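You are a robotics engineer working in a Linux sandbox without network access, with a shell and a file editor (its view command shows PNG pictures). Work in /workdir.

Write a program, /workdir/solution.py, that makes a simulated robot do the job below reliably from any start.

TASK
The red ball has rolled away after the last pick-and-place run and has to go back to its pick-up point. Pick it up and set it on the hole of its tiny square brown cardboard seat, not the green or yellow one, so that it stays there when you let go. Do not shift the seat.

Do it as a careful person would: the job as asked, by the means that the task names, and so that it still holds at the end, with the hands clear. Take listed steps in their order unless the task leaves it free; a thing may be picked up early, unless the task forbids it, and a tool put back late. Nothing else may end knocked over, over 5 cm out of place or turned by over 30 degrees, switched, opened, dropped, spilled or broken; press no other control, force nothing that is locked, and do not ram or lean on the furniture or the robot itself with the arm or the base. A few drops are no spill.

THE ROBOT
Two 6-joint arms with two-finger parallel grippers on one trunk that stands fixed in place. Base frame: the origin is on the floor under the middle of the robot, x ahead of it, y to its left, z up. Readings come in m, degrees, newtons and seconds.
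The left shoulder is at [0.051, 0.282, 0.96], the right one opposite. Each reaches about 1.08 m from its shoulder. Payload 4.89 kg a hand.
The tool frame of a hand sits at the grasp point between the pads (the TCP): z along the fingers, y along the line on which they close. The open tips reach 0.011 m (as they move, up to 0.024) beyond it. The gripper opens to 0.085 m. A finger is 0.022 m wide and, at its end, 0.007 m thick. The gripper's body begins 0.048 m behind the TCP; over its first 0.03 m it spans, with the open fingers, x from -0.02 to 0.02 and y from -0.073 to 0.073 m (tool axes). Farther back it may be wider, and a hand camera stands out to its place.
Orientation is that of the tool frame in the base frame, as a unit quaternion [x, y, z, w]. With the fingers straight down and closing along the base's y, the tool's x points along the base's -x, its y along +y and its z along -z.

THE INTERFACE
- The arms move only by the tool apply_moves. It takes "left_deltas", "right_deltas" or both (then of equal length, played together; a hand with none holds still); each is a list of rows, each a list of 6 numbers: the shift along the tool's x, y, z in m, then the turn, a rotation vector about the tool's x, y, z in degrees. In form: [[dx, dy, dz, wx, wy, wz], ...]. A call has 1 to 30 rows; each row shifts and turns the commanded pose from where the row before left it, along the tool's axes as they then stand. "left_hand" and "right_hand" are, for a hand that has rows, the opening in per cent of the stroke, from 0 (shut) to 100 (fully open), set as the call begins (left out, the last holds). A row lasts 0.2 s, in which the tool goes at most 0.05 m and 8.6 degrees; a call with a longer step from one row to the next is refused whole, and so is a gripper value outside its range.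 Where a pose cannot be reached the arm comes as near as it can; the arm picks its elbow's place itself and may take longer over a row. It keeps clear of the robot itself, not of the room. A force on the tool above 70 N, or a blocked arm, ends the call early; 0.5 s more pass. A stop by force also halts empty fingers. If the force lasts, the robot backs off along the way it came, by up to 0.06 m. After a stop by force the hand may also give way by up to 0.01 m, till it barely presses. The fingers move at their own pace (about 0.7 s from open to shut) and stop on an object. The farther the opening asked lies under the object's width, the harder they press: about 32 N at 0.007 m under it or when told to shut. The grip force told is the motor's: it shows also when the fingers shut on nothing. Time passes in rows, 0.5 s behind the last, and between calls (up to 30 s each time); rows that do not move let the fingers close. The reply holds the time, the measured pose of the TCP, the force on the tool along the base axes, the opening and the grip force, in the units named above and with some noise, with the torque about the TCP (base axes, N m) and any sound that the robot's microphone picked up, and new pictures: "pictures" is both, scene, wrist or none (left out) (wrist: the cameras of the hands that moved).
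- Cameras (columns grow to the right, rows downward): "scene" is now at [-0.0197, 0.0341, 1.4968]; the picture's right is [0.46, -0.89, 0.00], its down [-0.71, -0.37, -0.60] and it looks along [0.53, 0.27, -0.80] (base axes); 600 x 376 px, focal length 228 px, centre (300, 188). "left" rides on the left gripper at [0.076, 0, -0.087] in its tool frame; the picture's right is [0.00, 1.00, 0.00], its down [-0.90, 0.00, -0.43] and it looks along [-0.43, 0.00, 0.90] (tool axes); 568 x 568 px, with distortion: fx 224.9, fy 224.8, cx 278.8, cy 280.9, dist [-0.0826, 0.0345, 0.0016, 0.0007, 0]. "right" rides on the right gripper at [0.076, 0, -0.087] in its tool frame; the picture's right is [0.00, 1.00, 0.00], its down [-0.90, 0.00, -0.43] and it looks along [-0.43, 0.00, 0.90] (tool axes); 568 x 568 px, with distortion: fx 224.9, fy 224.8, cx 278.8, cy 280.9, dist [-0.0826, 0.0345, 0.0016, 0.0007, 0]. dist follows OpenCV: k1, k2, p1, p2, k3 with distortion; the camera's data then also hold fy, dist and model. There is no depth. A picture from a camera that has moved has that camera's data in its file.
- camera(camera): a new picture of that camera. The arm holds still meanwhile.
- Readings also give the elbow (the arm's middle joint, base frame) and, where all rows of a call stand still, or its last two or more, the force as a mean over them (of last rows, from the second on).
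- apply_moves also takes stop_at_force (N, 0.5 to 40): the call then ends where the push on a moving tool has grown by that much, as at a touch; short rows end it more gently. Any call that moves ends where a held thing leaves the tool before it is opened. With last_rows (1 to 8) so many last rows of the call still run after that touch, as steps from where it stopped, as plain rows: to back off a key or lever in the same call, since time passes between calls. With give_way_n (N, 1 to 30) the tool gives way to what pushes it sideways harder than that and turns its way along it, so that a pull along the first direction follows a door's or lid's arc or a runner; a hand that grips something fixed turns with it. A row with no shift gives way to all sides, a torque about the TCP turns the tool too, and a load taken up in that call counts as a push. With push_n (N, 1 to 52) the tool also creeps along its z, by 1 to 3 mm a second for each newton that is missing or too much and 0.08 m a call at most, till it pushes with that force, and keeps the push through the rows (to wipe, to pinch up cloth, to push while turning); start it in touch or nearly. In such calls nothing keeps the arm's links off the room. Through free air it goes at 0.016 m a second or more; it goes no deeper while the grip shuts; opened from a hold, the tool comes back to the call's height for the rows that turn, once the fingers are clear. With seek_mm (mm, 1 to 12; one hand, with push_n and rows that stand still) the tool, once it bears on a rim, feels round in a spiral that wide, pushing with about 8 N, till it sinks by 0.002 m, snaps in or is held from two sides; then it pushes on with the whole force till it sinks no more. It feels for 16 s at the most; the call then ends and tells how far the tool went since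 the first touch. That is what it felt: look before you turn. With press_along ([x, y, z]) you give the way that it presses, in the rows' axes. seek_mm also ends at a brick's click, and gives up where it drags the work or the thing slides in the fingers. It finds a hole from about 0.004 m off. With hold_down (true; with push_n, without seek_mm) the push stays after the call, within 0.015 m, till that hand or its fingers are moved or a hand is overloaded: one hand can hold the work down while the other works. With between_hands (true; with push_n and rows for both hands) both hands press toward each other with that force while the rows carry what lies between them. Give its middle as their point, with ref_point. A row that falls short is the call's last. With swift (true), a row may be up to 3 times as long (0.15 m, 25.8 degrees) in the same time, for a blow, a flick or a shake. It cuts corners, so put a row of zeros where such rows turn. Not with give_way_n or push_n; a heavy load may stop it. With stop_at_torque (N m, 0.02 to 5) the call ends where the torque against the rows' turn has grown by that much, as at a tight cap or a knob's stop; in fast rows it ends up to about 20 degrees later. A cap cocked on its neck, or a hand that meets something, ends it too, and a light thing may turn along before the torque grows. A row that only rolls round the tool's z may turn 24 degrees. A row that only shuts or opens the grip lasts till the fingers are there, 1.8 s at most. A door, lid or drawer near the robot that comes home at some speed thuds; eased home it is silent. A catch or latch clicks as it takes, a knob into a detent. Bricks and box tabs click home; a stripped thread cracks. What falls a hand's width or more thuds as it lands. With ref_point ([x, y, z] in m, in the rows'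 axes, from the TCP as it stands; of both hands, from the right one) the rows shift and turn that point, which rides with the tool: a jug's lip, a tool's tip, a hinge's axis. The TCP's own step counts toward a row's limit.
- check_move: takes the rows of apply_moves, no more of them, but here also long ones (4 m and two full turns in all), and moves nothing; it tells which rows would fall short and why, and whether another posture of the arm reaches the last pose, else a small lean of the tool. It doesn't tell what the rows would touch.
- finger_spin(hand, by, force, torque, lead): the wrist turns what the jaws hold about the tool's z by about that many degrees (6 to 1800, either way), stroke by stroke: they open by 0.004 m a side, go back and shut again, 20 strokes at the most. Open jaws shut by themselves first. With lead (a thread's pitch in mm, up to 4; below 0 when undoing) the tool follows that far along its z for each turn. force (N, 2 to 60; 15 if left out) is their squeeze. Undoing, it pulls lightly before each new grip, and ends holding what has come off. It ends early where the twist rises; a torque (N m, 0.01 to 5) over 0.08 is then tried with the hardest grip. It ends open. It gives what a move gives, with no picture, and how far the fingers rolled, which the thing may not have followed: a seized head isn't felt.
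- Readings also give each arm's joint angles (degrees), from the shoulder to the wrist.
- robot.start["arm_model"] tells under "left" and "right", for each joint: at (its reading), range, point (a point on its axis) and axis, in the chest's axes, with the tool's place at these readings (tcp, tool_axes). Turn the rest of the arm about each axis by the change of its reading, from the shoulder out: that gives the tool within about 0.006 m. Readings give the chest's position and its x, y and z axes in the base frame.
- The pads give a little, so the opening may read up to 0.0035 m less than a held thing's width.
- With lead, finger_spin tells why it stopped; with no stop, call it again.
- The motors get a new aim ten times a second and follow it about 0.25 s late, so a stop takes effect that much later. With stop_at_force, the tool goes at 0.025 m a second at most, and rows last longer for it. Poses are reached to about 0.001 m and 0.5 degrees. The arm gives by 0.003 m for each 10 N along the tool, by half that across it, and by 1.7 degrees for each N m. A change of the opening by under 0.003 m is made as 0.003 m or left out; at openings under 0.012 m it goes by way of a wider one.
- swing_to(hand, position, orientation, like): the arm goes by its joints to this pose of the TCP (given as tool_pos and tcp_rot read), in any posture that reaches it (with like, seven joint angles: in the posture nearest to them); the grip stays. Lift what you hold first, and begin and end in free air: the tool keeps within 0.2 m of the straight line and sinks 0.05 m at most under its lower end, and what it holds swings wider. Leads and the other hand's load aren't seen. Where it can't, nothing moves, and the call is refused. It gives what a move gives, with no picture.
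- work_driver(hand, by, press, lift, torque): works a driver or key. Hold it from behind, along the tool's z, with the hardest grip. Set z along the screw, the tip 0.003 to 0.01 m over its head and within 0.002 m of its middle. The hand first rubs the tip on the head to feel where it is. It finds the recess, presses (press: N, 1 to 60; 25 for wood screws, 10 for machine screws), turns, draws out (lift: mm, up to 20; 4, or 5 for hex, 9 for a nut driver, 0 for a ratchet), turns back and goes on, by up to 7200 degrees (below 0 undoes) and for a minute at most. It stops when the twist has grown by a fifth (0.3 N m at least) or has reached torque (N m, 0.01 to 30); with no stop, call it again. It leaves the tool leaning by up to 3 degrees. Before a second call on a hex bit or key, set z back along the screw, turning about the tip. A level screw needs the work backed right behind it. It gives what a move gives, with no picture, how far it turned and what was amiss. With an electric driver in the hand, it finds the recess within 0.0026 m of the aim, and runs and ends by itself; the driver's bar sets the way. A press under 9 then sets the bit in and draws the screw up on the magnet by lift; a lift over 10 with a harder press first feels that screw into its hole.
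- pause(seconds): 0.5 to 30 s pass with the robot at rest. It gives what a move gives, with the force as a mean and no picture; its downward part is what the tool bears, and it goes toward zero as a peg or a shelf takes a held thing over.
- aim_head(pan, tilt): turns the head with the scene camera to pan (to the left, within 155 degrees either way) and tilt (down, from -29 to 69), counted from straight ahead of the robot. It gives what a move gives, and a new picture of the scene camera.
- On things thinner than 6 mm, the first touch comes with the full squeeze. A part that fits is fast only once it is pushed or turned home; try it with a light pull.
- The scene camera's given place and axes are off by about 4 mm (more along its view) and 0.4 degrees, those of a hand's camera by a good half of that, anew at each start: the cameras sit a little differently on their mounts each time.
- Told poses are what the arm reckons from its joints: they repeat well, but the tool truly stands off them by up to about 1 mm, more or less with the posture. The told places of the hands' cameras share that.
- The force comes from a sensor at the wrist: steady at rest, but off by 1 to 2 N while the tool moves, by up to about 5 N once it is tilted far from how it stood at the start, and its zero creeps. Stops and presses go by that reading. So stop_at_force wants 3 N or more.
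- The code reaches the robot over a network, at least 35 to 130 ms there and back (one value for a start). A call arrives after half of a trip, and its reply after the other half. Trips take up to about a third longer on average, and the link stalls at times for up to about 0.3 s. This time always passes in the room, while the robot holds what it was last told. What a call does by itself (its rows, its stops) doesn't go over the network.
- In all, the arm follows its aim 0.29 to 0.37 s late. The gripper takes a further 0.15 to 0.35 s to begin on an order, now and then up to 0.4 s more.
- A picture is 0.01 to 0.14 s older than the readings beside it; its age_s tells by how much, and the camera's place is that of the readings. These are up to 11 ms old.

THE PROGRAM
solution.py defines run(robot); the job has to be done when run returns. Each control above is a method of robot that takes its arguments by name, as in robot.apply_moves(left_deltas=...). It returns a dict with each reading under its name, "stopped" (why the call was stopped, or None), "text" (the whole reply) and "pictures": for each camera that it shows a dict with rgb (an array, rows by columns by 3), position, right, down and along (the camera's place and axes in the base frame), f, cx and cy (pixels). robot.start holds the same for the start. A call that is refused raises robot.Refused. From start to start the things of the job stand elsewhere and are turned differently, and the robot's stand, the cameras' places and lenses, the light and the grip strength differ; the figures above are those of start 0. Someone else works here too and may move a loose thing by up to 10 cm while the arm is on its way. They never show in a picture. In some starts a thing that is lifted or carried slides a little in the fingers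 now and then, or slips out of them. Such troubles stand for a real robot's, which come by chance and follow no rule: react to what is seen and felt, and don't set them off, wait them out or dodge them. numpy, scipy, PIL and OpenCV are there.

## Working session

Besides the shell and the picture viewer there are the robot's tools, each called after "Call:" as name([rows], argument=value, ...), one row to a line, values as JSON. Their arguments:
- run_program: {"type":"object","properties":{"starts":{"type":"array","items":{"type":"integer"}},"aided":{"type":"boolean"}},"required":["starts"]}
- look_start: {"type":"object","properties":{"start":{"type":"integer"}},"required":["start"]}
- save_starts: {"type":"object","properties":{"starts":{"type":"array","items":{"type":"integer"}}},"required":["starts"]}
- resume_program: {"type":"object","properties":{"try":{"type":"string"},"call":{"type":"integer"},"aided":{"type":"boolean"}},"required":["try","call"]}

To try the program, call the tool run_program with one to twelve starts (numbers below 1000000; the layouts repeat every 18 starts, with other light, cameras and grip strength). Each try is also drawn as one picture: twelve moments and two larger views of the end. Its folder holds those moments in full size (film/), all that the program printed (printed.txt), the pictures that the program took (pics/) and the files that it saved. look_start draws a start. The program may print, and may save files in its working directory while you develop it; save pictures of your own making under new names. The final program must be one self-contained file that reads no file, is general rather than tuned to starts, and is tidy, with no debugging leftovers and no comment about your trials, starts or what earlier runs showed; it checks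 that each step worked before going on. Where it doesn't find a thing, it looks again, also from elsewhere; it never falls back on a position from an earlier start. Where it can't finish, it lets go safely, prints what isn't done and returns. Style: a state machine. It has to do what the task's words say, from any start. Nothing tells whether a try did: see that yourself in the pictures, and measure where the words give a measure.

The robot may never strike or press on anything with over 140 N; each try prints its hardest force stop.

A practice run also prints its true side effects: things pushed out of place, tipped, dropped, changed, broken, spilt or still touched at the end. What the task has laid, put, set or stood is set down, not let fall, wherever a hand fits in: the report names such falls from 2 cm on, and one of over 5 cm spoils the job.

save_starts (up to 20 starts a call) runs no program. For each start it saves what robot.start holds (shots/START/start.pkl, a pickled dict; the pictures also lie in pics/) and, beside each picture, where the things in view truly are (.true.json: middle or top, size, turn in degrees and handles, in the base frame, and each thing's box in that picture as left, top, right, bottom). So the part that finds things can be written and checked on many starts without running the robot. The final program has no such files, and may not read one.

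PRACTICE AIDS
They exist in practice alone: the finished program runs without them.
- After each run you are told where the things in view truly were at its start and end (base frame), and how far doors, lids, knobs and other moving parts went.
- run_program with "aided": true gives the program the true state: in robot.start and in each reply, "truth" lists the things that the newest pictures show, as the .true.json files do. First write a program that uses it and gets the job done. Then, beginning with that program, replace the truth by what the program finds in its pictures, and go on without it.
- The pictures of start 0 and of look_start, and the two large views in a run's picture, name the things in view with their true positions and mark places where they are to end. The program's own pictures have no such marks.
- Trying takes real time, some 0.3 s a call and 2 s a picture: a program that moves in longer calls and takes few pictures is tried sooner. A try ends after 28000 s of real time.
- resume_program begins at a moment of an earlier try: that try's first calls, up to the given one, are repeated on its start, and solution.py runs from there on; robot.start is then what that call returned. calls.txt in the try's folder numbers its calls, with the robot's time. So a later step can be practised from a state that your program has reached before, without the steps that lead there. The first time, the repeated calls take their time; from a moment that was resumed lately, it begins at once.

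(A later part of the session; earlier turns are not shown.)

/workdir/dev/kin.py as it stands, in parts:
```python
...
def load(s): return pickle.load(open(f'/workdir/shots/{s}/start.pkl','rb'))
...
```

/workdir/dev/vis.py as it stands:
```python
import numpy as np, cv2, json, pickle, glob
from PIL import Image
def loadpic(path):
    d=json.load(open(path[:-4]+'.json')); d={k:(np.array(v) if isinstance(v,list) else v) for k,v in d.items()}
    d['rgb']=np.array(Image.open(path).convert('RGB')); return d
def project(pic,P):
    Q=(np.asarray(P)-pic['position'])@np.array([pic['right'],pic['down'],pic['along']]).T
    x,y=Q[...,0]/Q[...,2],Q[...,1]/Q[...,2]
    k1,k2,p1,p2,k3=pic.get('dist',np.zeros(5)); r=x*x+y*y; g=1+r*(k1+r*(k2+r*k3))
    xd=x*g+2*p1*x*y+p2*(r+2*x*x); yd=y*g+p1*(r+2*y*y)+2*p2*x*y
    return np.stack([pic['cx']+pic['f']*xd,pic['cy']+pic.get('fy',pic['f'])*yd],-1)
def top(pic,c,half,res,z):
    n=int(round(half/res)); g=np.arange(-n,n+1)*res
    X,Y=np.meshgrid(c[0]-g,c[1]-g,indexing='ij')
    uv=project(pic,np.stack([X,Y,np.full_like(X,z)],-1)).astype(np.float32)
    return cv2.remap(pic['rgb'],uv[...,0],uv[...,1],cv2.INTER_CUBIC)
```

Call:
run_program(starts=[1,2,4,5,6,8,9,13], aided=true)

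```text
start 1: the program ran to its end; ended at 44 s after 39 calls; force stops 0; side effects: none; picture: runs/004_start1/film.png
truly, at the start (base frame, m): red ball middle [0.591, -0.004, 0.766], turned 10.0 degrees; brown ball seat top [0.916, -0.044, 0.757], turned -48.0 degrees; lamp shade middle [0.626, 0.346, 1.127], turned to -0.0 degrees (shut 0.0, open -35.0); right mouse button middle [0.732, -0.291, 0.774], slid to -0.0 (shut 0.0, open 0.001); mouse wheel middle [0.736, -0.278, 0.773], turned to 0.0 degrees (shut 0.0, open 360.0); computer mouse middle [0.71, -0.275, 0.766], turned -98.0 degrees; left mouse button middle [0.736, -0.265, 0.774], slid to -0.0 (shut 0.0, open 0.001); cardboard chute middle [0.655, -0.106, 0.792], turned -90.0 degrees; white power cable middle [0.76, 0.229, 0.753]; duct tape roll middle [0.782, -0.094, 0.777], turned -90.0 degrees; marker pen middle [0.76, 0.4, 0.759], turned -20.0 degrees; cross screwdriver middle [0.615, 0.52, 0.765], turned -87.0 degrees; three-pin coupler middle [0.864, 0.16, 0.751], turned -50.0 degrees; yellow ball middle [0.7, 0.52, 0.77], turned -90.0 degrees; cardboard sheet middle [0.783, -0.027, 0.751], turned -92.0 degrees; yellow ball seat middle [0.7, 0.52, 0.752], turned -70.0 degrees
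truly, at the end (base frame, m): red ball middle [0.916, -0.044, 0.773], turned -3.0 degrees; brown ball seat top [0.916, -0.044, 0.757], turned -48.0 degrees; duct tape roll middle [0.782, -0.094, 0.777], turned -90.0 degrees; cardboard sheet middle [0.783, -0.027, 0.751], turned -92.0 degrees; binder clip jaw middle [0.905, -0.096, 0.761], turned to -0.0 degrees (shut 0.0, open 28.0); white card middle [0.897, -0.093, 0.753], turned -144.0 degrees; binder clip middle [0.904, -0.096, 0.76], turned -70.0 degrees; upper clip handle middle [0.933, -0.086, 0.759], turned to -0.0 degrees (shut 0.0, open 145.0); lower clip handle middle [0.933, -0.086, 0.754], turned to 0.0 degrees (shut 0.0, open 176.0); cardboard chute middle [0.655, -0.106, 0.792], turned -90.0 degrees; monitor screen middle [1.039, -0.056, 0.95], turned to -0.0 degrees (shut 0.0, open 16.0); red jumper wire middle [0.966, 0.085, 0.783]; single wire socket middle [0.972, 0.048, 0.751], turned -170.0 degrees; brown jumper wire middle [0.967, 0.11, 0.809]; red jumper wire middle [0.968, 0.114, 0.809]; beige computer lid middle [0.976, -0.185, 0.781], turned -112.0 degrees
truly, parts that move: lamp shade turns from 0 (shut) to -35 (open) degrees: -0 at the start, -0 to -0 on the way, -0 at the end; right mouse button slides from 0 (shut) to 1 (open) mm: -0 at the start, -0 to -0 on the way, -0 at the end; mouse wheel turns from 0 (shut) to 360 (open) degrees: 0 at the start, 0 to 0 on the way, 0 at the end; left mouse button slides from 0 (shut) to 1 (open) mm: -0 at the start, -0 to -0 on the way, -0 at the end; monitor power button slides from 0 (shut) to 2 (open) mm: -0 at the start, -0 to -0 on the way, -0 at the end; monitor screen turns from 0 (shut) to 16 (open) degrees: -0 at the start, -0 to -0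 on the way, -0 at the end; binder clip jaw turns from 0 (shut) to 28 (open) degrees: -0 at the start, -0 to -0 on the way, -0 at the end; upper clip handle turns from 0 (shut) to 145 (open) degrees: 0 at the start, 0 to 0 on the way, -0 at the end

start 2: the program ran to its end; ended at 42 s after 39 calls; force stops 0; side effects: none; picture: runs/004_start2/film.png
truly, at the start (base frame, m): red ball middle [0.669, 0.049, 0.766], turned -149.0 degrees; brown ball seat top [1.016, 0.056, 0.757], turned -48.0 degrees; computer mouse middle [0.81, -0.175, 0.766], turned -98.0 degrees; right mouse button middle [0.832, -0.191, 0.774], slid to -0.0 (shut 0.0, open 0.001); mouse wheel middle [0.836, -0.178, 0.773], turned to 0.0 degrees (shut 0.0, open 360.0); left mouse button middle [0.836, -0.165, 0.774], slid to -0.0 (shut 0.0, open 0.001); lamp shade middle [0.726, 0.446, 1.127], turned to -0.0 degrees (shut 0.0, open -35.0); cardboard chute middle [0.755, -0.006, 0.792], turned -90.0 degrees; duct tape roll middle [0.882, 0.006, 0.777], turned -90.0 degrees
truly, at the end (base frame, m): red ball middle [1.016, 0.056, 0.773], turned -139.0 degrees; brown ball seat top [1.016, 0.056, 0.757], turned -48.0 degrees; duct tape roll middle [0.882, 0.006, 0.777], turned -90.0 degrees; cardboard sheet middle [0.883, 0.072, 0.751], turned -92.0 degrees; binder clip jaw middle [1.005, 0.004, 0.761], turned to -0.0 degrees (shut 0.0, open 28.0); white card middle [0.997, 0.007, 0.753], turned -144.0 degrees; binder clip middle [1.004, 0.004, 0.76], turned -70.0 degrees; upper clip handle middle [1.033, 0.014, 0.759], turned to -0.0 degrees (shut 0.0, open 145.0); lower clip handle middle [1.033, 0.014, 0.754], turned to 0.0 degrees (shut 0.0, open 176.0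); cardboard chute middle [0.755, -0.006, 0.792], turned -90.0 degrees; monitor screen middle [1.14, 0.044, 0.95], turned to -0.0 degrees (shut 0.0, open 16.0); red jumper wire middle [1.066, 0.185, 0.783]; single wire socket middle [1.072, 0.148, 0.751], turned -170.0 degrees; brown jumper wire middle [1.068, 0.21, 0.809]; red jumper wire middle [1.068, 0.213, 0.809]; foil sachet middle [1.112, 0.099, 0.753]
truly, parts that move: right mouse button slides from 0 (shut) to 1 (open) mm: -0 at the start, -0 to -0 on the way, -0 at the end; mouse wheel turns from 0 (shut) to 360 (open) degrees: 0 at the start, 0 to 0 on the way, 0 at the end; left mouse button slides from 0 (shut) to 1 (open) mm: -0 at the start, -0 to -0 on the way, -0 at the end; lamp shade turns from 0 (shut) to -35 (open) degrees: -0 at the start, -0 to -0 on the way, -0 at the end; binder clip jaw turns from 0 (shut) to 28 (open) degrees: -0 at the start, -0 to -0 on the way, -0 at the end; upper clip handle turns from 0 (shut) to 145 (open) degrees: 0 at the start, 0 to 0 on the way, -0 at the end; lower clip handle turns from 0 (shut) to 176 (open) degrees: 0 at the start, 0 to 0 on the way, 0 at the end; monitor screen turns from 0 (shut) to 16 (open) degrees: -0 at the start, -0 to -0 on the way, -0 at the end

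start 4: the program ran to its end; ended at 44 s after 39 calls; force stops 0; side effects: none; picture: runs/004_start4/film.png
truly, at the start (base frame, m): red ball middle [0.584, -0.05, 0.766], turned 0.0 degrees; brown ball seat top [0.966, 0.006, 0.757], turned -48.0 degrees; lamp shade middle [0.676, 0.396, 1.127], turned to -0.0 degrees (shut 0.0, open -35.0); cardboard chute middle [0.705, -0.056, 0.792], turned -90.0 degrees; white power cable middle [0.81, 0.279, 0.753]; computer mouse middle [0.76, -0.225, 0.766], turned -98.0 degrees; right mouse button middle [0.782, -0.241, 0.774], slid to -0.0 (shut 0.0, open 0.001); left mouse button middle [0.786, -0.215, 0.774], slid to -0.0 (shut 0.0, open 0.001); lamp arm middle [0.843, 0.491, 1.189], turned to -0.0 degrees (shut 0.0, open 30.0); mouse wheel middle [0.786, -0.228, 0.773], turned to 0.0 degrees (shut 0.0, open 360.0); marker pen middle [0.81, 0.45, 0.759], turned -20.0 degrees; three-pin coupler middle [0.914, 0.21, 0.751], turned -50.0 degrees; cardboard sheet middle [0.833, 0.022, 0.751], turned -92.0 degrees; white power plug middle [0.934, 0.214, 0.763], turned -125.0 degrees; duct tape roll middle [0.832, -0.044, 0.777], turned -90.0 degrees; controller board middle [0.977, 0.205, 0.768], turned -35.0 degrees
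truly, at the end (base frame, m): red ball middle [0.966, 0.006, 0.773], turned -10.0 degrees; brown ball seat top [0.966, 0.006, 0.757], turned -48.0 degrees; duct tape roll middle [0.832, -0.044, 0.777], turned -90.0 degrees; cardboard sheet middle [0.833, 0.022, 0.751], turned -92.0 degrees; binder clip jaw middle [0.955, -0.046, 0.761], turned to -0.0 degrees (shut 0.0, open 28.0); white card middle [0.947, -0.043, 0.753], turned -144.0 degrees; binder clip middle [0.954, -0.046, 0.76], turned -70.0 degrees; upper clip handle middle [0.983, -0.036, 0.759], turned to -0.0 degrees (shut 0.0, open 145.0); lower clip handle middle [0.983, -0.036, 0.754], turned to 0.0 degrees (shut 0.0, open 176.0); cardboard chute middle [0.705, -0.056, 0.792], turned -90.0 degrees; monitor screen middle [1.089, -0.006, 0.95], turned to -0.0 degrees (shut 0.0, open 16.0); red jumper wire middle [1.016, 0.135, 0.783]; single wire socket middle [1.022, 0.098, 0.751], turned -170.0 degrees; brown jumper wire middle [1.018, 0.16, 0.809]; red jumper wire middle [1.018, 0.163, 0.809]; beige computer lid middle [1.026, -0.135, 0.781], turned -112.0 degrees
truly, parts that move: lamp shade turns from 0 (shut) to -35 (open) degrees: -0 at the start, -0 to -0 on the way, -0 at the end; right mouse button slides from 0 (shut) to 1 (open) mm: -0 at the start, -0 to -0 on the way, -0 at the end; left mouse button slides from 0 (shut) to 1 (open) mm: -0 at the start, -0 to -0 on the way, -0 at the end; lamp arm turns from 0 (shut) to 30 (open) degrees: -0 at the start, -0 to -0 on the way, -0 at the end; mouse wheel turns from 0 (shut) to 360 (open) degrees: 0 at the start, 0 to 0 on the way, 0 at the end; binder clip jaw turns from 0 (shut) to 28 (open) degrees: -0 at the start, -0 to -0 on the way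, -0 at the end; upper clip handle turns from 0 (shut) to 145 (open) degrees: 0 at the start, 0 to 0 on the way, -0 at the end; lower clip handle turns from 0 (shut) to 176 (open) degrees: 0 at the start, 0 to 0 on the way, 0 at the end

start 5: the program ran to its end; ended at 45 s after 39 calls; force stops 0; side effects: none; picture: runs/004_start5/film.png
truly, at the start (base frame, m): red ball middle [0.476, 0.045, 0.766], turned -143.0 degrees; brown ball seat top [0.866, 0.006, 0.757], turned -48.0 degrees; lamp shade middle [0.576, 0.396, 1.127], turned to -0.0 degrees (shut 0.0, open -35.0); right mouse button middle [0.682, -0.241, 0.774], slid to -0.0 (shut 0.0, open 0.001); mouse wheel middle [0.686, -0.228, 0.773], turned to 0.0 degrees (shut 0.0, open 360.0); computer mouse middle [0.66, -0.225, 0.766], turned -98.0 degrees; left mouse button middle [0.686, -0.215, 0.774], slid to -0.0 (shut 0.0, open 0.001); cardboard chute middle [0.605, -0.056, 0.792], turned -90.0 degrees; white power cable middle [0.71, 0.279, 0.753]; duct tape roll middle [0.732, -0.044, 0.777], turned -90.0 degrees; marker pen middle [0.71, 0.45, 0.759], turned -20.0 degrees; three-pin coupler middle [0.814, 0.21, 0.751], turned -50.0 degrees; mouse receiver plug middle [0.9, -0.175, 0.767], turned -22.0 degrees; lamp arm middle [0.743, 0.491, 1.189], turned to -0.0 degrees (shut 0.0, open 30.0); white power plug middle [0.834, 0.214, 0.763], turned -125.0 degrees; three-pin plug middle [0.822, 0.201, 0.751], turned 40.0 degrees
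truly, at the end (base frame, m): red ball middle [0.866, 0.006, 0.773], turned -164.0 degrees; brown ball seat top [0.866, 0.006, 0.757], turned -48.0 degrees; duct tape roll middle [0.732, -0.044, 0.777], turned -90.0 degrees; cardboard sheet middle [0.733, 0.023, 0.751], turned -92.0 degrees; binder clip jaw middle [0.855, -0.046, 0.761], turned to -0.0 degrees (shut 0.0, open 28.0); white card middle [0.847, -0.043, 0.753], turned -144.0 degrees; binder clip middle [0.854, -0.046, 0.76], turned -70.0 degrees; upper clip handle middle [0.883, -0.036, 0.759], turned to -0.0 degrees (shut 0.0, open 145.0); lower clip handle middle [0.883, -0.036, 0.754], turned to 0.0 degrees (shut 0.0, open 176.0); cardboard chute middle [0.605, -0.056, 0.792], turned -90.0 degrees; monitor screen middle [0.989, -0.006, 0.95], turned to -0.0 degrees (shut 0.0, open 16.0); red jumper wire middle [0.916, 0.135, 0.783]; single wire socket middle [0.922, 0.098, 0.751], turned -170.0 degrees; brown jumper wire middle [0.918, 0.16, 0.809]; red jumper wire middle [0.918, 0.164, 0.809]; beige computer lid middle [0.926, -0.135, 0.781], turned -112.0 degrees
truly, parts that move: lamp shade turns from 0 (shut) to -35 (open) degrees: -0 at the start, -0 to -0 on the way, -0 at the end; right mouse button slides from 0 (shut) to 1 (open) mm: -0 at the start, -0 to -0 on the way, -0 at the end; mouse wheel turns from 0 (shut) to 360 (open) degrees: 0 at the start, 0 to 0 on the way, 0 at the end; left mouse button slides from 0 (shut) to 1 (open) mm: -0 at the start, -0 to -0 on the way, -0 at the end; lamp arm turns from 0 (shut) to 30 (open) degrees: -0 at the start, -0 to -0 on the way, -0 at the end; monitor screen turns from 0 (shut) to 16 (open) degrees: -0 at the start, -0 to -0 on the way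, -0 at the end; binder clip jaw turns from 0 (shut) to 28 (open) degrees: -0 at the start, -0 to -0 on the way, -0 at the end; upper clip handle turns from 0 (shut) to 145 (open) degrees: 0 at the start, 0 to 0 on the way, -0 at the end

start 6: the program ran to its end; ended at 46 s after 39 calls; force stops 0; side effects: none; picture: runs/004_start6/film.png
truly, at the start (base frame, m): red ball middle [0.49, -0.028, 0.766], turned -101.0 degrees; brown ball seat top [0.866, 0.006, 0.757], turned -48.0 degrees; lamp shade middle [0.576, 0.396, 1.127], turned to -0.0 degrees (shut 0.0, open -35.0); right mouse button middle [0.682, -0.241, 0.774], slid to -0.0 (shut 0.0, open 0.001); white power cable middle [0.71, 0.279, 0.753]; mouse wheel middle [0.686, -0.228, 0.773], turned to 0.0 degrees (shut 0.0, open 360.0); left mouse button middle [0.686, -0.215, 0.774], slid to -0.0 (shut 0.0, open 0.001); computer mouse middle [0.66, -0.225, 0.766], turned -98.0 degrees; three-pin coupler middle [0.814, 0.21, 0.751], turned -50.0 degrees; white power plug middle [0.834, 0.214, 0.763], turned -125.0 degrees; three-pin plug middle [0.822, 0.201, 0.751], turned 40.0 degrees; cardboard sheet middle [0.733, 0.023, 0.751], turned -92.0 degrees; cardboard chute middle [0.605, -0.056, 0.792], turned -90.0 degrees; duct tape roll middle [0.732, -0.044, 0.777], turned -90.0 degrees; brown jumper wire middle [0.918, 0.16, 0.809]; red jumper wire middle [0.918, 0.164, 0.809]
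truly, at the end (base frame, m): red ball middle [0.866, 0.005, 0.773], turned -116.0 degrees; brown ball seat top [0.866, 0.005, 0.757], turned -48.0 degrees; duct tape roll middle [0.732, -0.044, 0.777], turned -90.0 degrees; cardboard sheet middle [0.733, 0.023, 0.751], turned -92.0 degrees; binder clip jaw middle [0.855, -0.046, 0.761], turned to -0.0 degrees (shut 0.0, open 28.0); white card middle [0.847, -0.043, 0.753], turned -144.0 degrees; binder clip middle [0.854, -0.046, 0.76], turned -70.0 degrees; upper clip handle middle [0.883, -0.036, 0.759], turned to -0.0 degrees (shut 0.0, open 145.0); lower clip handle middle [0.883, -0.036, 0.754], turned to 0.0 degrees (shut 0.0, open 176.0); cardboard chute middle [0.605, -0.056, 0.792], turned -90.0 degrees; monitor screen middle [0.989, -0.006, 0.95], turned to -0.0 degrees (shut 0.0, open 16.0); red jumper wire middle [0.916, 0.135, 0.783]; single wire socket middle [0.922, 0.098, 0.751], turned -170.0 degrees; brown jumper wire middle [0.918, 0.16, 0.809]; red jumper wire middle [0.918, 0.164, 0.809]; beige computer lid middle [0.926, -0.135, 0.781], turned -112.0 degrees
truly, parts that move: lamp shade turns from 0 (shut) to -35 (open) degrees: -0 at the start, -0 to -0 on the way, -0 at the end; right mouse button slides from 0 (shut) to 1 (open) mm: -0 at the start, -0 to -0 on the way, -0 at the end; mouse wheel turns from 0 (shut) to 360 (open) degrees: 0 at the start, 0 to 0 on the way, 0 at the end; left mouse button slides from 0 (shut) to 1 (open) mm: -0 at the start, -0 to -0 on the way, -0 at the end; monitor power button slides from 0 (shut) to 2 (open) mm: -0 at the start, -0 to -0 on the way, -0 at the end; binder clip jaw turns from 0 (shut) to 28 (open) degrees: -0 at the start, -0 to -0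 on the way, -0 at the end; upper clip handle turns from 0 (shut) to 145 (open) degrees: 0 at the start, 0 to 0 on the way, -0 at the end; lower clip handle turns from 0 (shut) to 176 (open) degrees: 0 at the start, 0 to 0 on the way, 0 at the end

start 8: the program ran to its end; ended at 43 s after 39 calls; force stops 0; side effects: none; picture: runs/004_start8/film.png
truly, at the start (base frame, m): red ball middle [0.531, 0.039, 0.766], turned 29.0 degrees; brown ball seat top [0.916, 0.106, 0.757], turned -48.0 degrees; lamp shade middle [0.626, 0.496, 1.127], turned to -0.0 degrees (shut 0.0, open -35.0); right mouse button middle [0.732, -0.141, 0.774], slid to -0.0 (shut 0.0, open 0.001); mouse wheel middle [0.736, -0.128, 0.773], turned to 0.0 degrees (shut 0.0, open 360.0); computer mouse middle [0.71, -0.125, 0.766], turned -98.0 degrees; left mouse button middle [0.736, -0.115, 0.774], slid to -0.0 (shut 0.0, open 0.001); cardboard chute middle [0.655, 0.044, 0.792], turned -90.0 degrees; lamp arm middle [0.793, 0.591, 1.189], turned to -0.0 degrees (shut 0.0, open 30.0); white power cable middle [0.76, 0.379, 0.753]; duct tape roll middle [0.782, 0.056, 0.777], turned -90.0 degrees; mouse receiver plug middle [0.95, -0.075, 0.767], turned -22.0 degrees; marker pen middle [0.76, 0.55, 0.759], turned -20.0 degrees; three-pin coupler middle [0.864, 0.31, 0.751], turned -50.0 degrees; cardboard sheet middle [0.783, 0.123, 0.751], turned -92.0 degrees; white power plug middle [0.884, 0.314, 0.763], turned -125.0 degrees
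truly, at the end (base frame, m): red ball middle [0.916, 0.106, 0.773], turned 47.0 degrees; brown ball seat top [0.916, 0.106, 0.757], turned -48.0 degrees; duct tape roll middle [0.782, 0.056, 0.777], turned -90.0 degrees; cardboard sheet middle [0.783, 0.123, 0.751], turned -92.0 degrees; binder clip jaw middle [0.905, 0.054, 0.761], turned to -0.0 degrees (shut 0.0, open 28.0); white card middle [0.897, 0.057, 0.753], turned -144.0 degrees; binder clip middle [0.904, 0.054, 0.76], turned -70.0 degrees; upper clip handle middle [0.933, 0.064, 0.759], turned to -0.0 degrees (shut 0.0, open 145.0); lower clip handle middle [0.933, 0.064, 0.754], turned to 0.0 degrees (shut 0.0, open 176.0); cardboard chute middle [0.655, 0.044, 0.792], turned -90.0 degrees; red jumper wire middle [0.966, 0.235, 0.783]; monitor screen middle [1.04, 0.094, 0.95], turned to -0.0 degrees (shut 0.0, open 16.0); single wire socket middle [0.972, 0.198, 0.751], turned -170.0 degrees; brown jumper wire middle [0.968, 0.26, 0.809]; red jumper wire middle [0.968, 0.264, 0.809]; foil sachet middle [1.012, 0.149, 0.753]
truly, parts that move: lamp shade turns from 0 (shut) to -35 (open) degrees: -0 at the start, -0 to -0 on the way, -0 at the end; right mouse button slides from 0 (shut) to 1 (open) mm: -0 at the start, -0 to -0 on the way, -0 at the end; mouse wheel turns from 0 (shut) to 360 (open) degrees: 0 at the start, 0 to 0 on the way, 0 at the end; left mouse button slides from 0 (shut) to 1 (open) mm: -0 at the start, -0 to -0 on the way, -0 at the end; lamp arm turns from 0 (shut) to 30 (open) degrees: -0 at the start, -0 to -0 on the way, -0 at the end; binder clip jaw turns from 0 (shut) to 28 (open) degrees: -0 at the start, -0 to -0 on the way, -0 at the end; upper clip handle turns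 from 0 (shut) to 145 (open) degrees: 0 at the start, 0 to 0 on the way, -0 at the end; lower clip handle turns from 0 (shut) to 176 (open) degrees: 0 at the start, 0 to 0 on the way, 0 at the end

start 9: the program ran to its end; ended at 42 s after 39 calls; force stops 0; side effects: none; picture: runs/004_start9/film.png
truly, at the start (base frame, m): red ball middle [0.513, -0.174, 0.766], turned -149.0 degrees; brown ball seat top [0.866, -0.094, 0.757], turned -48.0 degrees; lamp shade middle [0.576, 0.296, 1.127], turned to -0.0 degrees (shut 0.0, open -35.0); white power cable middle [0.71, 0.179, 0.753]; right mouse button middle [0.682, -0.341, 0.774], slid to -0.0 (shut 0.0, open 0.001); computer mouse middle [0.66, -0.325, 0.766], turned -98.0 degrees; left mouse button middle [0.686, -0.315, 0.774], slid to -0.0 (shut 0.0, open 0.001); cardboard chute middle [0.605, -0.156, 0.792], turned -90.0 degrees; marker pen middle [0.71, 0.35, 0.759], turned -20.0 degrees; three-pin coupler middle [0.814, 0.11, 0.751], turned -50.0 degrees; white power plug middle [0.834, 0.114, 0.763], turned -125.0 degrees; lamp arm middle [0.743, 0.391, 1.189], turned to -0.0 degrees (shut 0.0, open 30.0); three-pin plug middle [0.822, 0.101, 0.751], turned 40.0 degrees; duct tape roll middle [0.732, -0.144, 0.777], turned -90.0 degrees; cross screwdriver middle [0.565, 0.47, 0.765], turned -87.0 degrees; yellow ball middle [0.65, 0.47, 0.77], turned -90.0 degrees
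truly, at the end (base frame, m): red ball middle [0.866, -0.094, 0.773], turned -156.0 degrees; brown ball seat top [0.866, -0.095, 0.757], turned -48.0 degrees; duct tape roll middle [0.732, -0.144, 0.777], turned -90.0 degrees; cardboard sheet middle [0.733, -0.077, 0.751], turned -92.0 degrees; binder clip jaw middle [0.855, -0.146, 0.761], turned to -0.0 degrees (shut 0.0, open 28.0); white card middle [0.847, -0.143, 0.753], turned -144.0 degrees; binder clip middle [0.854, -0.146, 0.76], turned -70.0 degrees; upper clip handle middle [0.883, -0.136, 0.759], turned to -0.0 degrees (shut 0.0, open 145.0); lower clip handle middle [0.883, -0.136, 0.754], turned to 0.0 degrees (shut 0.0, open 176.0); cardboard chute middle [0.605, -0.156, 0.792], turned -90.0 degrees; monitor screen middle [0.989, -0.106, 0.95], turned to -0.0 degrees (shut 0.0, open 16.0); red jumper wire middle [0.916, 0.035, 0.783]; single wire socket middle [0.922, -0.002, 0.751], turned -170.0 degrees; brown jumper wire middle [0.917, 0.06, 0.809]; red jumper wire middle [0.918, 0.064, 0.809]; beige computer lid middle [0.926, -0.235, 0.781], turned -112.0 degrees
truly, parts that move: lamp shade turns from 0 (shut) to -35 (open) degrees: -0 at the start, -0 to -0 on the way, -0 at the end; right mouse button slides from 0 (shut) to 1 (open) mm: -0 at the start, -0 to -0 on the way, -0 at the end; left mouse button slides from 0 (shut) to 1 (open) mm: -0 at the start, -0 to -0 on the way, -0 at the end; lamp arm turns from 0 (shut) to 30 (open) degrees: -0 at the start, -0 to -0 on the way, -0 at the end; mouse wheel turns from 0 (shut) to 360 (open) degrees: 0 at the start, 0 to 0 on the way, 0 at the end; binder clip jaw turns from 0 (shut) to 28 (open) degrees: -0 at the start, -0 to -0 on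 the way, -0 at the end; upper clip handle turns from 0 (shut) to 145 (open) degrees: 0 at the start, 0 to 0 on the way, -0 at the end; lower clip handle turns from 0 (shut) to 176 (open) degrees: 0 at the start, 0 to 0 on the way, 0 at the end

start 13: the program ran to its end; ended at 46 s after 39 calls; force stops 0; side effects: none; picture: runs/004_start13/film.png
truly, at the start (base frame, m): red ball middle [0.561, -0.021, 0.766], turned -138.0 degrees; brown ball seat top [0.966, -0.044, 0.757], turned -48.0 degrees; lamp shade middle [0.676, 0.346, 1.127], turned to -0.0 degrees (shut 0.0, open -35.0); computer mouse middle [0.76, -0.275, 0.766], turned -98.0 degrees; right mouse button middle [0.782, -0.291, 0.774], slid to -0.0 (shut 0.0, open 0.001); mouse wheel middle [0.786, -0.278, 0.773], turned to 0.0 degrees (shut 0.0, open 360.0); left mouse button middle [0.786, -0.265, 0.774], slid to -0.0 (shut 0.0, open 0.001); cardboard chute middle [0.705, -0.106, 0.792], turned -90.0 degrees; white power cable middle [0.81, 0.229, 0.753]; duct tape roll middle [0.832, -0.094, 0.777], turned -90.0 degrees; marker pen middle [0.81, 0.4, 0.759], turned -20.0 degrees; cross screwdriver middle [0.665, 0.52, 0.765], turned -87.0 degrees; yellow ball middle [0.75, 0.52, 0.77], turned -90.0 degrees; lamp arm middle [0.843, 0.441, 1.189], turned to -0.0 degrees (shut 0.0, open 30.0)
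truly, at the end (base frame, m): red ball middle [0.966, -0.045, 0.773], turned -154.0 degrees; brown ball seat top [0.966, -0.045, 0.757], turned -48.0 degrees; duct tape roll middle [0.832, -0.094, 0.777], turned -90.0 degrees; cardboard sheet middle [0.833, -0.028, 0.751], turned -92.0 degrees; binder clip jaw middle [0.955, -0.096, 0.761], turned to -0.0 degrees (shut 0.0, open 28.0); white card middle [0.947, -0.093, 0.753], turned -144.0 degrees; binder clip middle [0.954, -0.096, 0.76], turned -70.0 degrees; brown ball seat middle [0.966, -0.045, 0.755], turned -48.0 degrees; upper clip handle middle [0.983, -0.086, 0.759], turned to -0.0 degrees (shut 0.0, open 145.0); lower clip handle middle [0.983, -0.086, 0.754], turned to 0.0 degrees (shut 0.0, open 176.0); cardboard chute middle [0.705, -0.106, 0.792], turned -90.0 degrees; monitor screen middle [1.089, -0.056, 0.95], turned to -0.0 degrees (shut 0.0, open 16.0); red jumper wire middle [1.016, 0.085, 0.783]; single wire socket middle [1.022, 0.048, 0.751], turned -170.0 degrees; brown jumper wire middle [1.017, 0.11, 0.809]; red jumper wire middle [1.018, 0.113, 0.809]
truly, parts that move: lamp shade turns from 0 (shut) to -35 (open) degrees: -0 at the start, -0 to -0 on the way, -0 at the end; right mouse button slides from 0 (shut) to 1 (open) mm: -0 at the start, -0 to -0 on the way, -0 at the end; mouse wheel turns from 0 (shut) to 360 (open) degrees: 0 at the start, 0 to 0 on the way, 0 at the end; left mouse button slides from 0 (shut) to 1 (open) mm: -0 at the start, -0 to -0 on the way, -0 at the end; lamp arm turns from 0 (shut) to 30 (open) degrees: -0 at the start, -0 to -0 on the way, -0 at the end; monitor screen turns from 0 (shut) to 16 (open) degrees: -0 at the start, -0 to -0 on the way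, -0 at the end; binder clip jaw turns from 0 (shut) to 28 (open) degrees: -0 at the start, -0 to -0 on the way, -0 at the end; upper clip handle turns from 0 (shut) to 145 (open) degrees: 0 at the start, 0 to 0 on the way, -0 at the end
```

```bash
cd /workdir; for s in 1 2 4 5 6 8 9 13; do echo "== $s"; grep -E "shot (survey|ball at|lifted|carried|over|open)" runs/004_start$s/dbg.txt | uniq -w 45| sed -E 's/ seat.*//' | awk '{$1="";printf "%s |",$0}' | sed -E 's/ +/ /g; s/in hand//g; s/ball \[/[/g' | cut -c1-420; echo; done
```

```text
== 1
 survey [0.591, -0.004, 0.766]  [-0.0963 -0.1003 0.1709] | ball at [0.591, -0.004, 0.766]  [-0.0007 0.0001 0.0005] | lifted [0.581, -0.003, 0.786]  [ 0.0001 -0.0008 -0.0001] | carried [0.876, -0.044, 0.865]  [-0.0004 -0.0007 0.0008] | over [0.916, -0.044, 0.778]  [-0.0001 -0.0004 0.0004] | open [0.916, -0.044, 0.773]  [-0.0005 -0.0006 0.0001] |

== 2
 survey [0.669, 0.049, 0.766]  [-0.1716 -0.0219 0.1121] | ball at [0.669, 0.049, 0.766]  [-0.0007 -0.0001 0.0009] | lifted [0.659, 0.05, 0.785]  [-0.001 -0.0003 0.0007] | carried [0.975, 0.056, 0.866]  [-0.0008 -0.0008 -0.0028] | over [1.016, 0.056, 0.778]  [-0.0002 -0.0004 -0.003 ] | open [1.016, 0.056, 0.773]  [-0.0003 -0.0004 -0.003 ] |

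== 4
 survey [0.584, -0.05, 0.766]  [-0.1728 -0.0459 0.1112] | ball at [0.584, -0.05, 0.766]  [-0.0003 0.0006 0.0004] | lifted [0.574, -0.05, 0.786]  [ 0.0003 0.0005 -0.0003] | carried [0.926, 0.004, 0.865]  [-0.0001 -0. -0.0002] | over [0.966, 0.006, 0.777]  [-0.0002 0.0002 0.0003] | open [0.966, 0.006, 0.773]  [-0.0003 0.0008 -0.0003] |

== 5
 survey [0.476, 0.045, 0.766]  [-0.135 -0.1333 0.1409] | ball at [0.476, 0.045, 0.766]  [-0.0008 0.0004 0.0001] | lifted [0.465, 0.044, 0.785]  [-0.0008 0.0001 0. ] | carried [0.826, 0.006, 0.864]  [-0.0008 -0.0006 0.0002] | over [0.865, 0.006, 0.778]  [-0.0008 -0.0005 -0.0002] | open [0.866, 0.006, 0.773]  [-0.0003 0.0004 0.0006] |

== 6
 survey [0.49, -0.028, 0.766]  [-0.1573 -0.0637 0.1228] | ball at [0.49, -0.028, 0.766]  [-0.001 -0.0002 0. ] | lifted [0.479, -0.028, 0.785]  [-0.0008 -0.0002 0.0001] | carried [0.823, 0.006, 0.869]  [-0.0004 -0.001 -0.0039] | over [0.866, 0.005, 0.778]  [-0.0011 -0.0005 -0.0037] | open [0.866, 0.005, 0.773]  [-0.0007 -0.0001 -0.004 ] |

== 8
 survey [0.531, 0.039, 0.766]  [-0.1765 0.046 0.1086] | ball at [0.531, 0.039, 0.766]  [-0.0009 0.0001 0.0009] | lifted [0.521, 0.039, 0.785]  [-0.0003 -0.0001 0.0005] | carried [0.875, 0.107, 0.867]  [-0.0003 -0.0006 -0.0022] | over [0.914, 0.106, 0.78]  [-0.0006 -0.0001 -0.0057] | open [0.916, 0.106, 0.773]  [ 0.0015 -0.0009 -0.005 ] |

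== 9
 survey [0.513, -0.174, 0.766]  [-0.163 -0.0074 0.1191] | ball at [0.513, -0.174, 0.766]  [-0.0006 -0.0005 0.0007] | lifted [0.503, -0.174, 0.786]  [ 0. -0.0001 -0.0002] | carried [0.826, -0.094, 0.864]  [-0. 0.0001 0.0005] | over [0.866, -0.093, 0.777]  [-0.0002 -0.0005 0.0007] | open [0.866, -0.094, 0.773]  [-0.0001 0.0004 0.0003] |

== 13
 survey [0.561, -0.021, 0.766]  [-0.1605 -0.1225 0.1203] | ball at [0.561, -0.021, 0.766]  [-0.0002 0.0006 0.0013] | lifted [0.551, -0.02, 0.785]  [-0.0001 0.0002 0.001 ] | carried [0.927, -0.042, 0.864]  [0.0004 0.0001 0.0009] | over [0.966, -0.044, 0.778]  [ 0.0003 -0.0005 0.0007] | open [0.966, -0.045, 0.773]  [-0.0003 0. 0.0004] |
```

```bash
cd /workdir/dev; cat >> vis.py <<'EOF'
def logs(pat='../runs/00[34]_start*'):
    for d in sorted(glob.glob(pat)):
        log=pickle.load(open(d+'/log.pkl','rb'))
        out=[]
        for tag,r,last in log:
            hand=list(r['pictures'])[0]; T={t['name']:t for t in r['truth']}
            out.append(dict(tag=tag,pic=r['pictures'][hand],T=T,last=last,hand=hand))
        yield d.split('/')[-1],out
EOF
python3 -c "
from vis import *
rows=[]
for name,L in logs():
    r=[]
    for k in (0,5,7,11,13,16):
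        p=L[k]['pic']; b=np.array(L[k]['T']['red ball']['centre']); uv=project(p,b); rad=0.0165*p['f']/np.linalg.norm(b-p['position'])
        h=int(rad*1.6); u,v=np.round(uv).astype(int)
        r.append(cv2.resize(p['rgb'][v-h:v+h,u-h:u+h],(170,170),interpolation=cv2.INTER_CUBIC))
    rows.append(np.vstack(r))
Image.fromarray(np.hstack(rows)).save('../v/z.png')
rows=[]
for name,L in logs():
    r=[]
    for k in (0,1,2,10,11):
        p=L[k]['pic']; s=L[0]['T']['brown ball seat']; s=s.get('top',s.get('centre'))
        r.append(cv2.resize(top(p,s,0.03,0.0004,0.757),(170,170)))
    rows.append(np.vstack(r))
Image.fromarray(np.hstack(rows)).save('../v/w.png')
"
```

```text
(no output)
```

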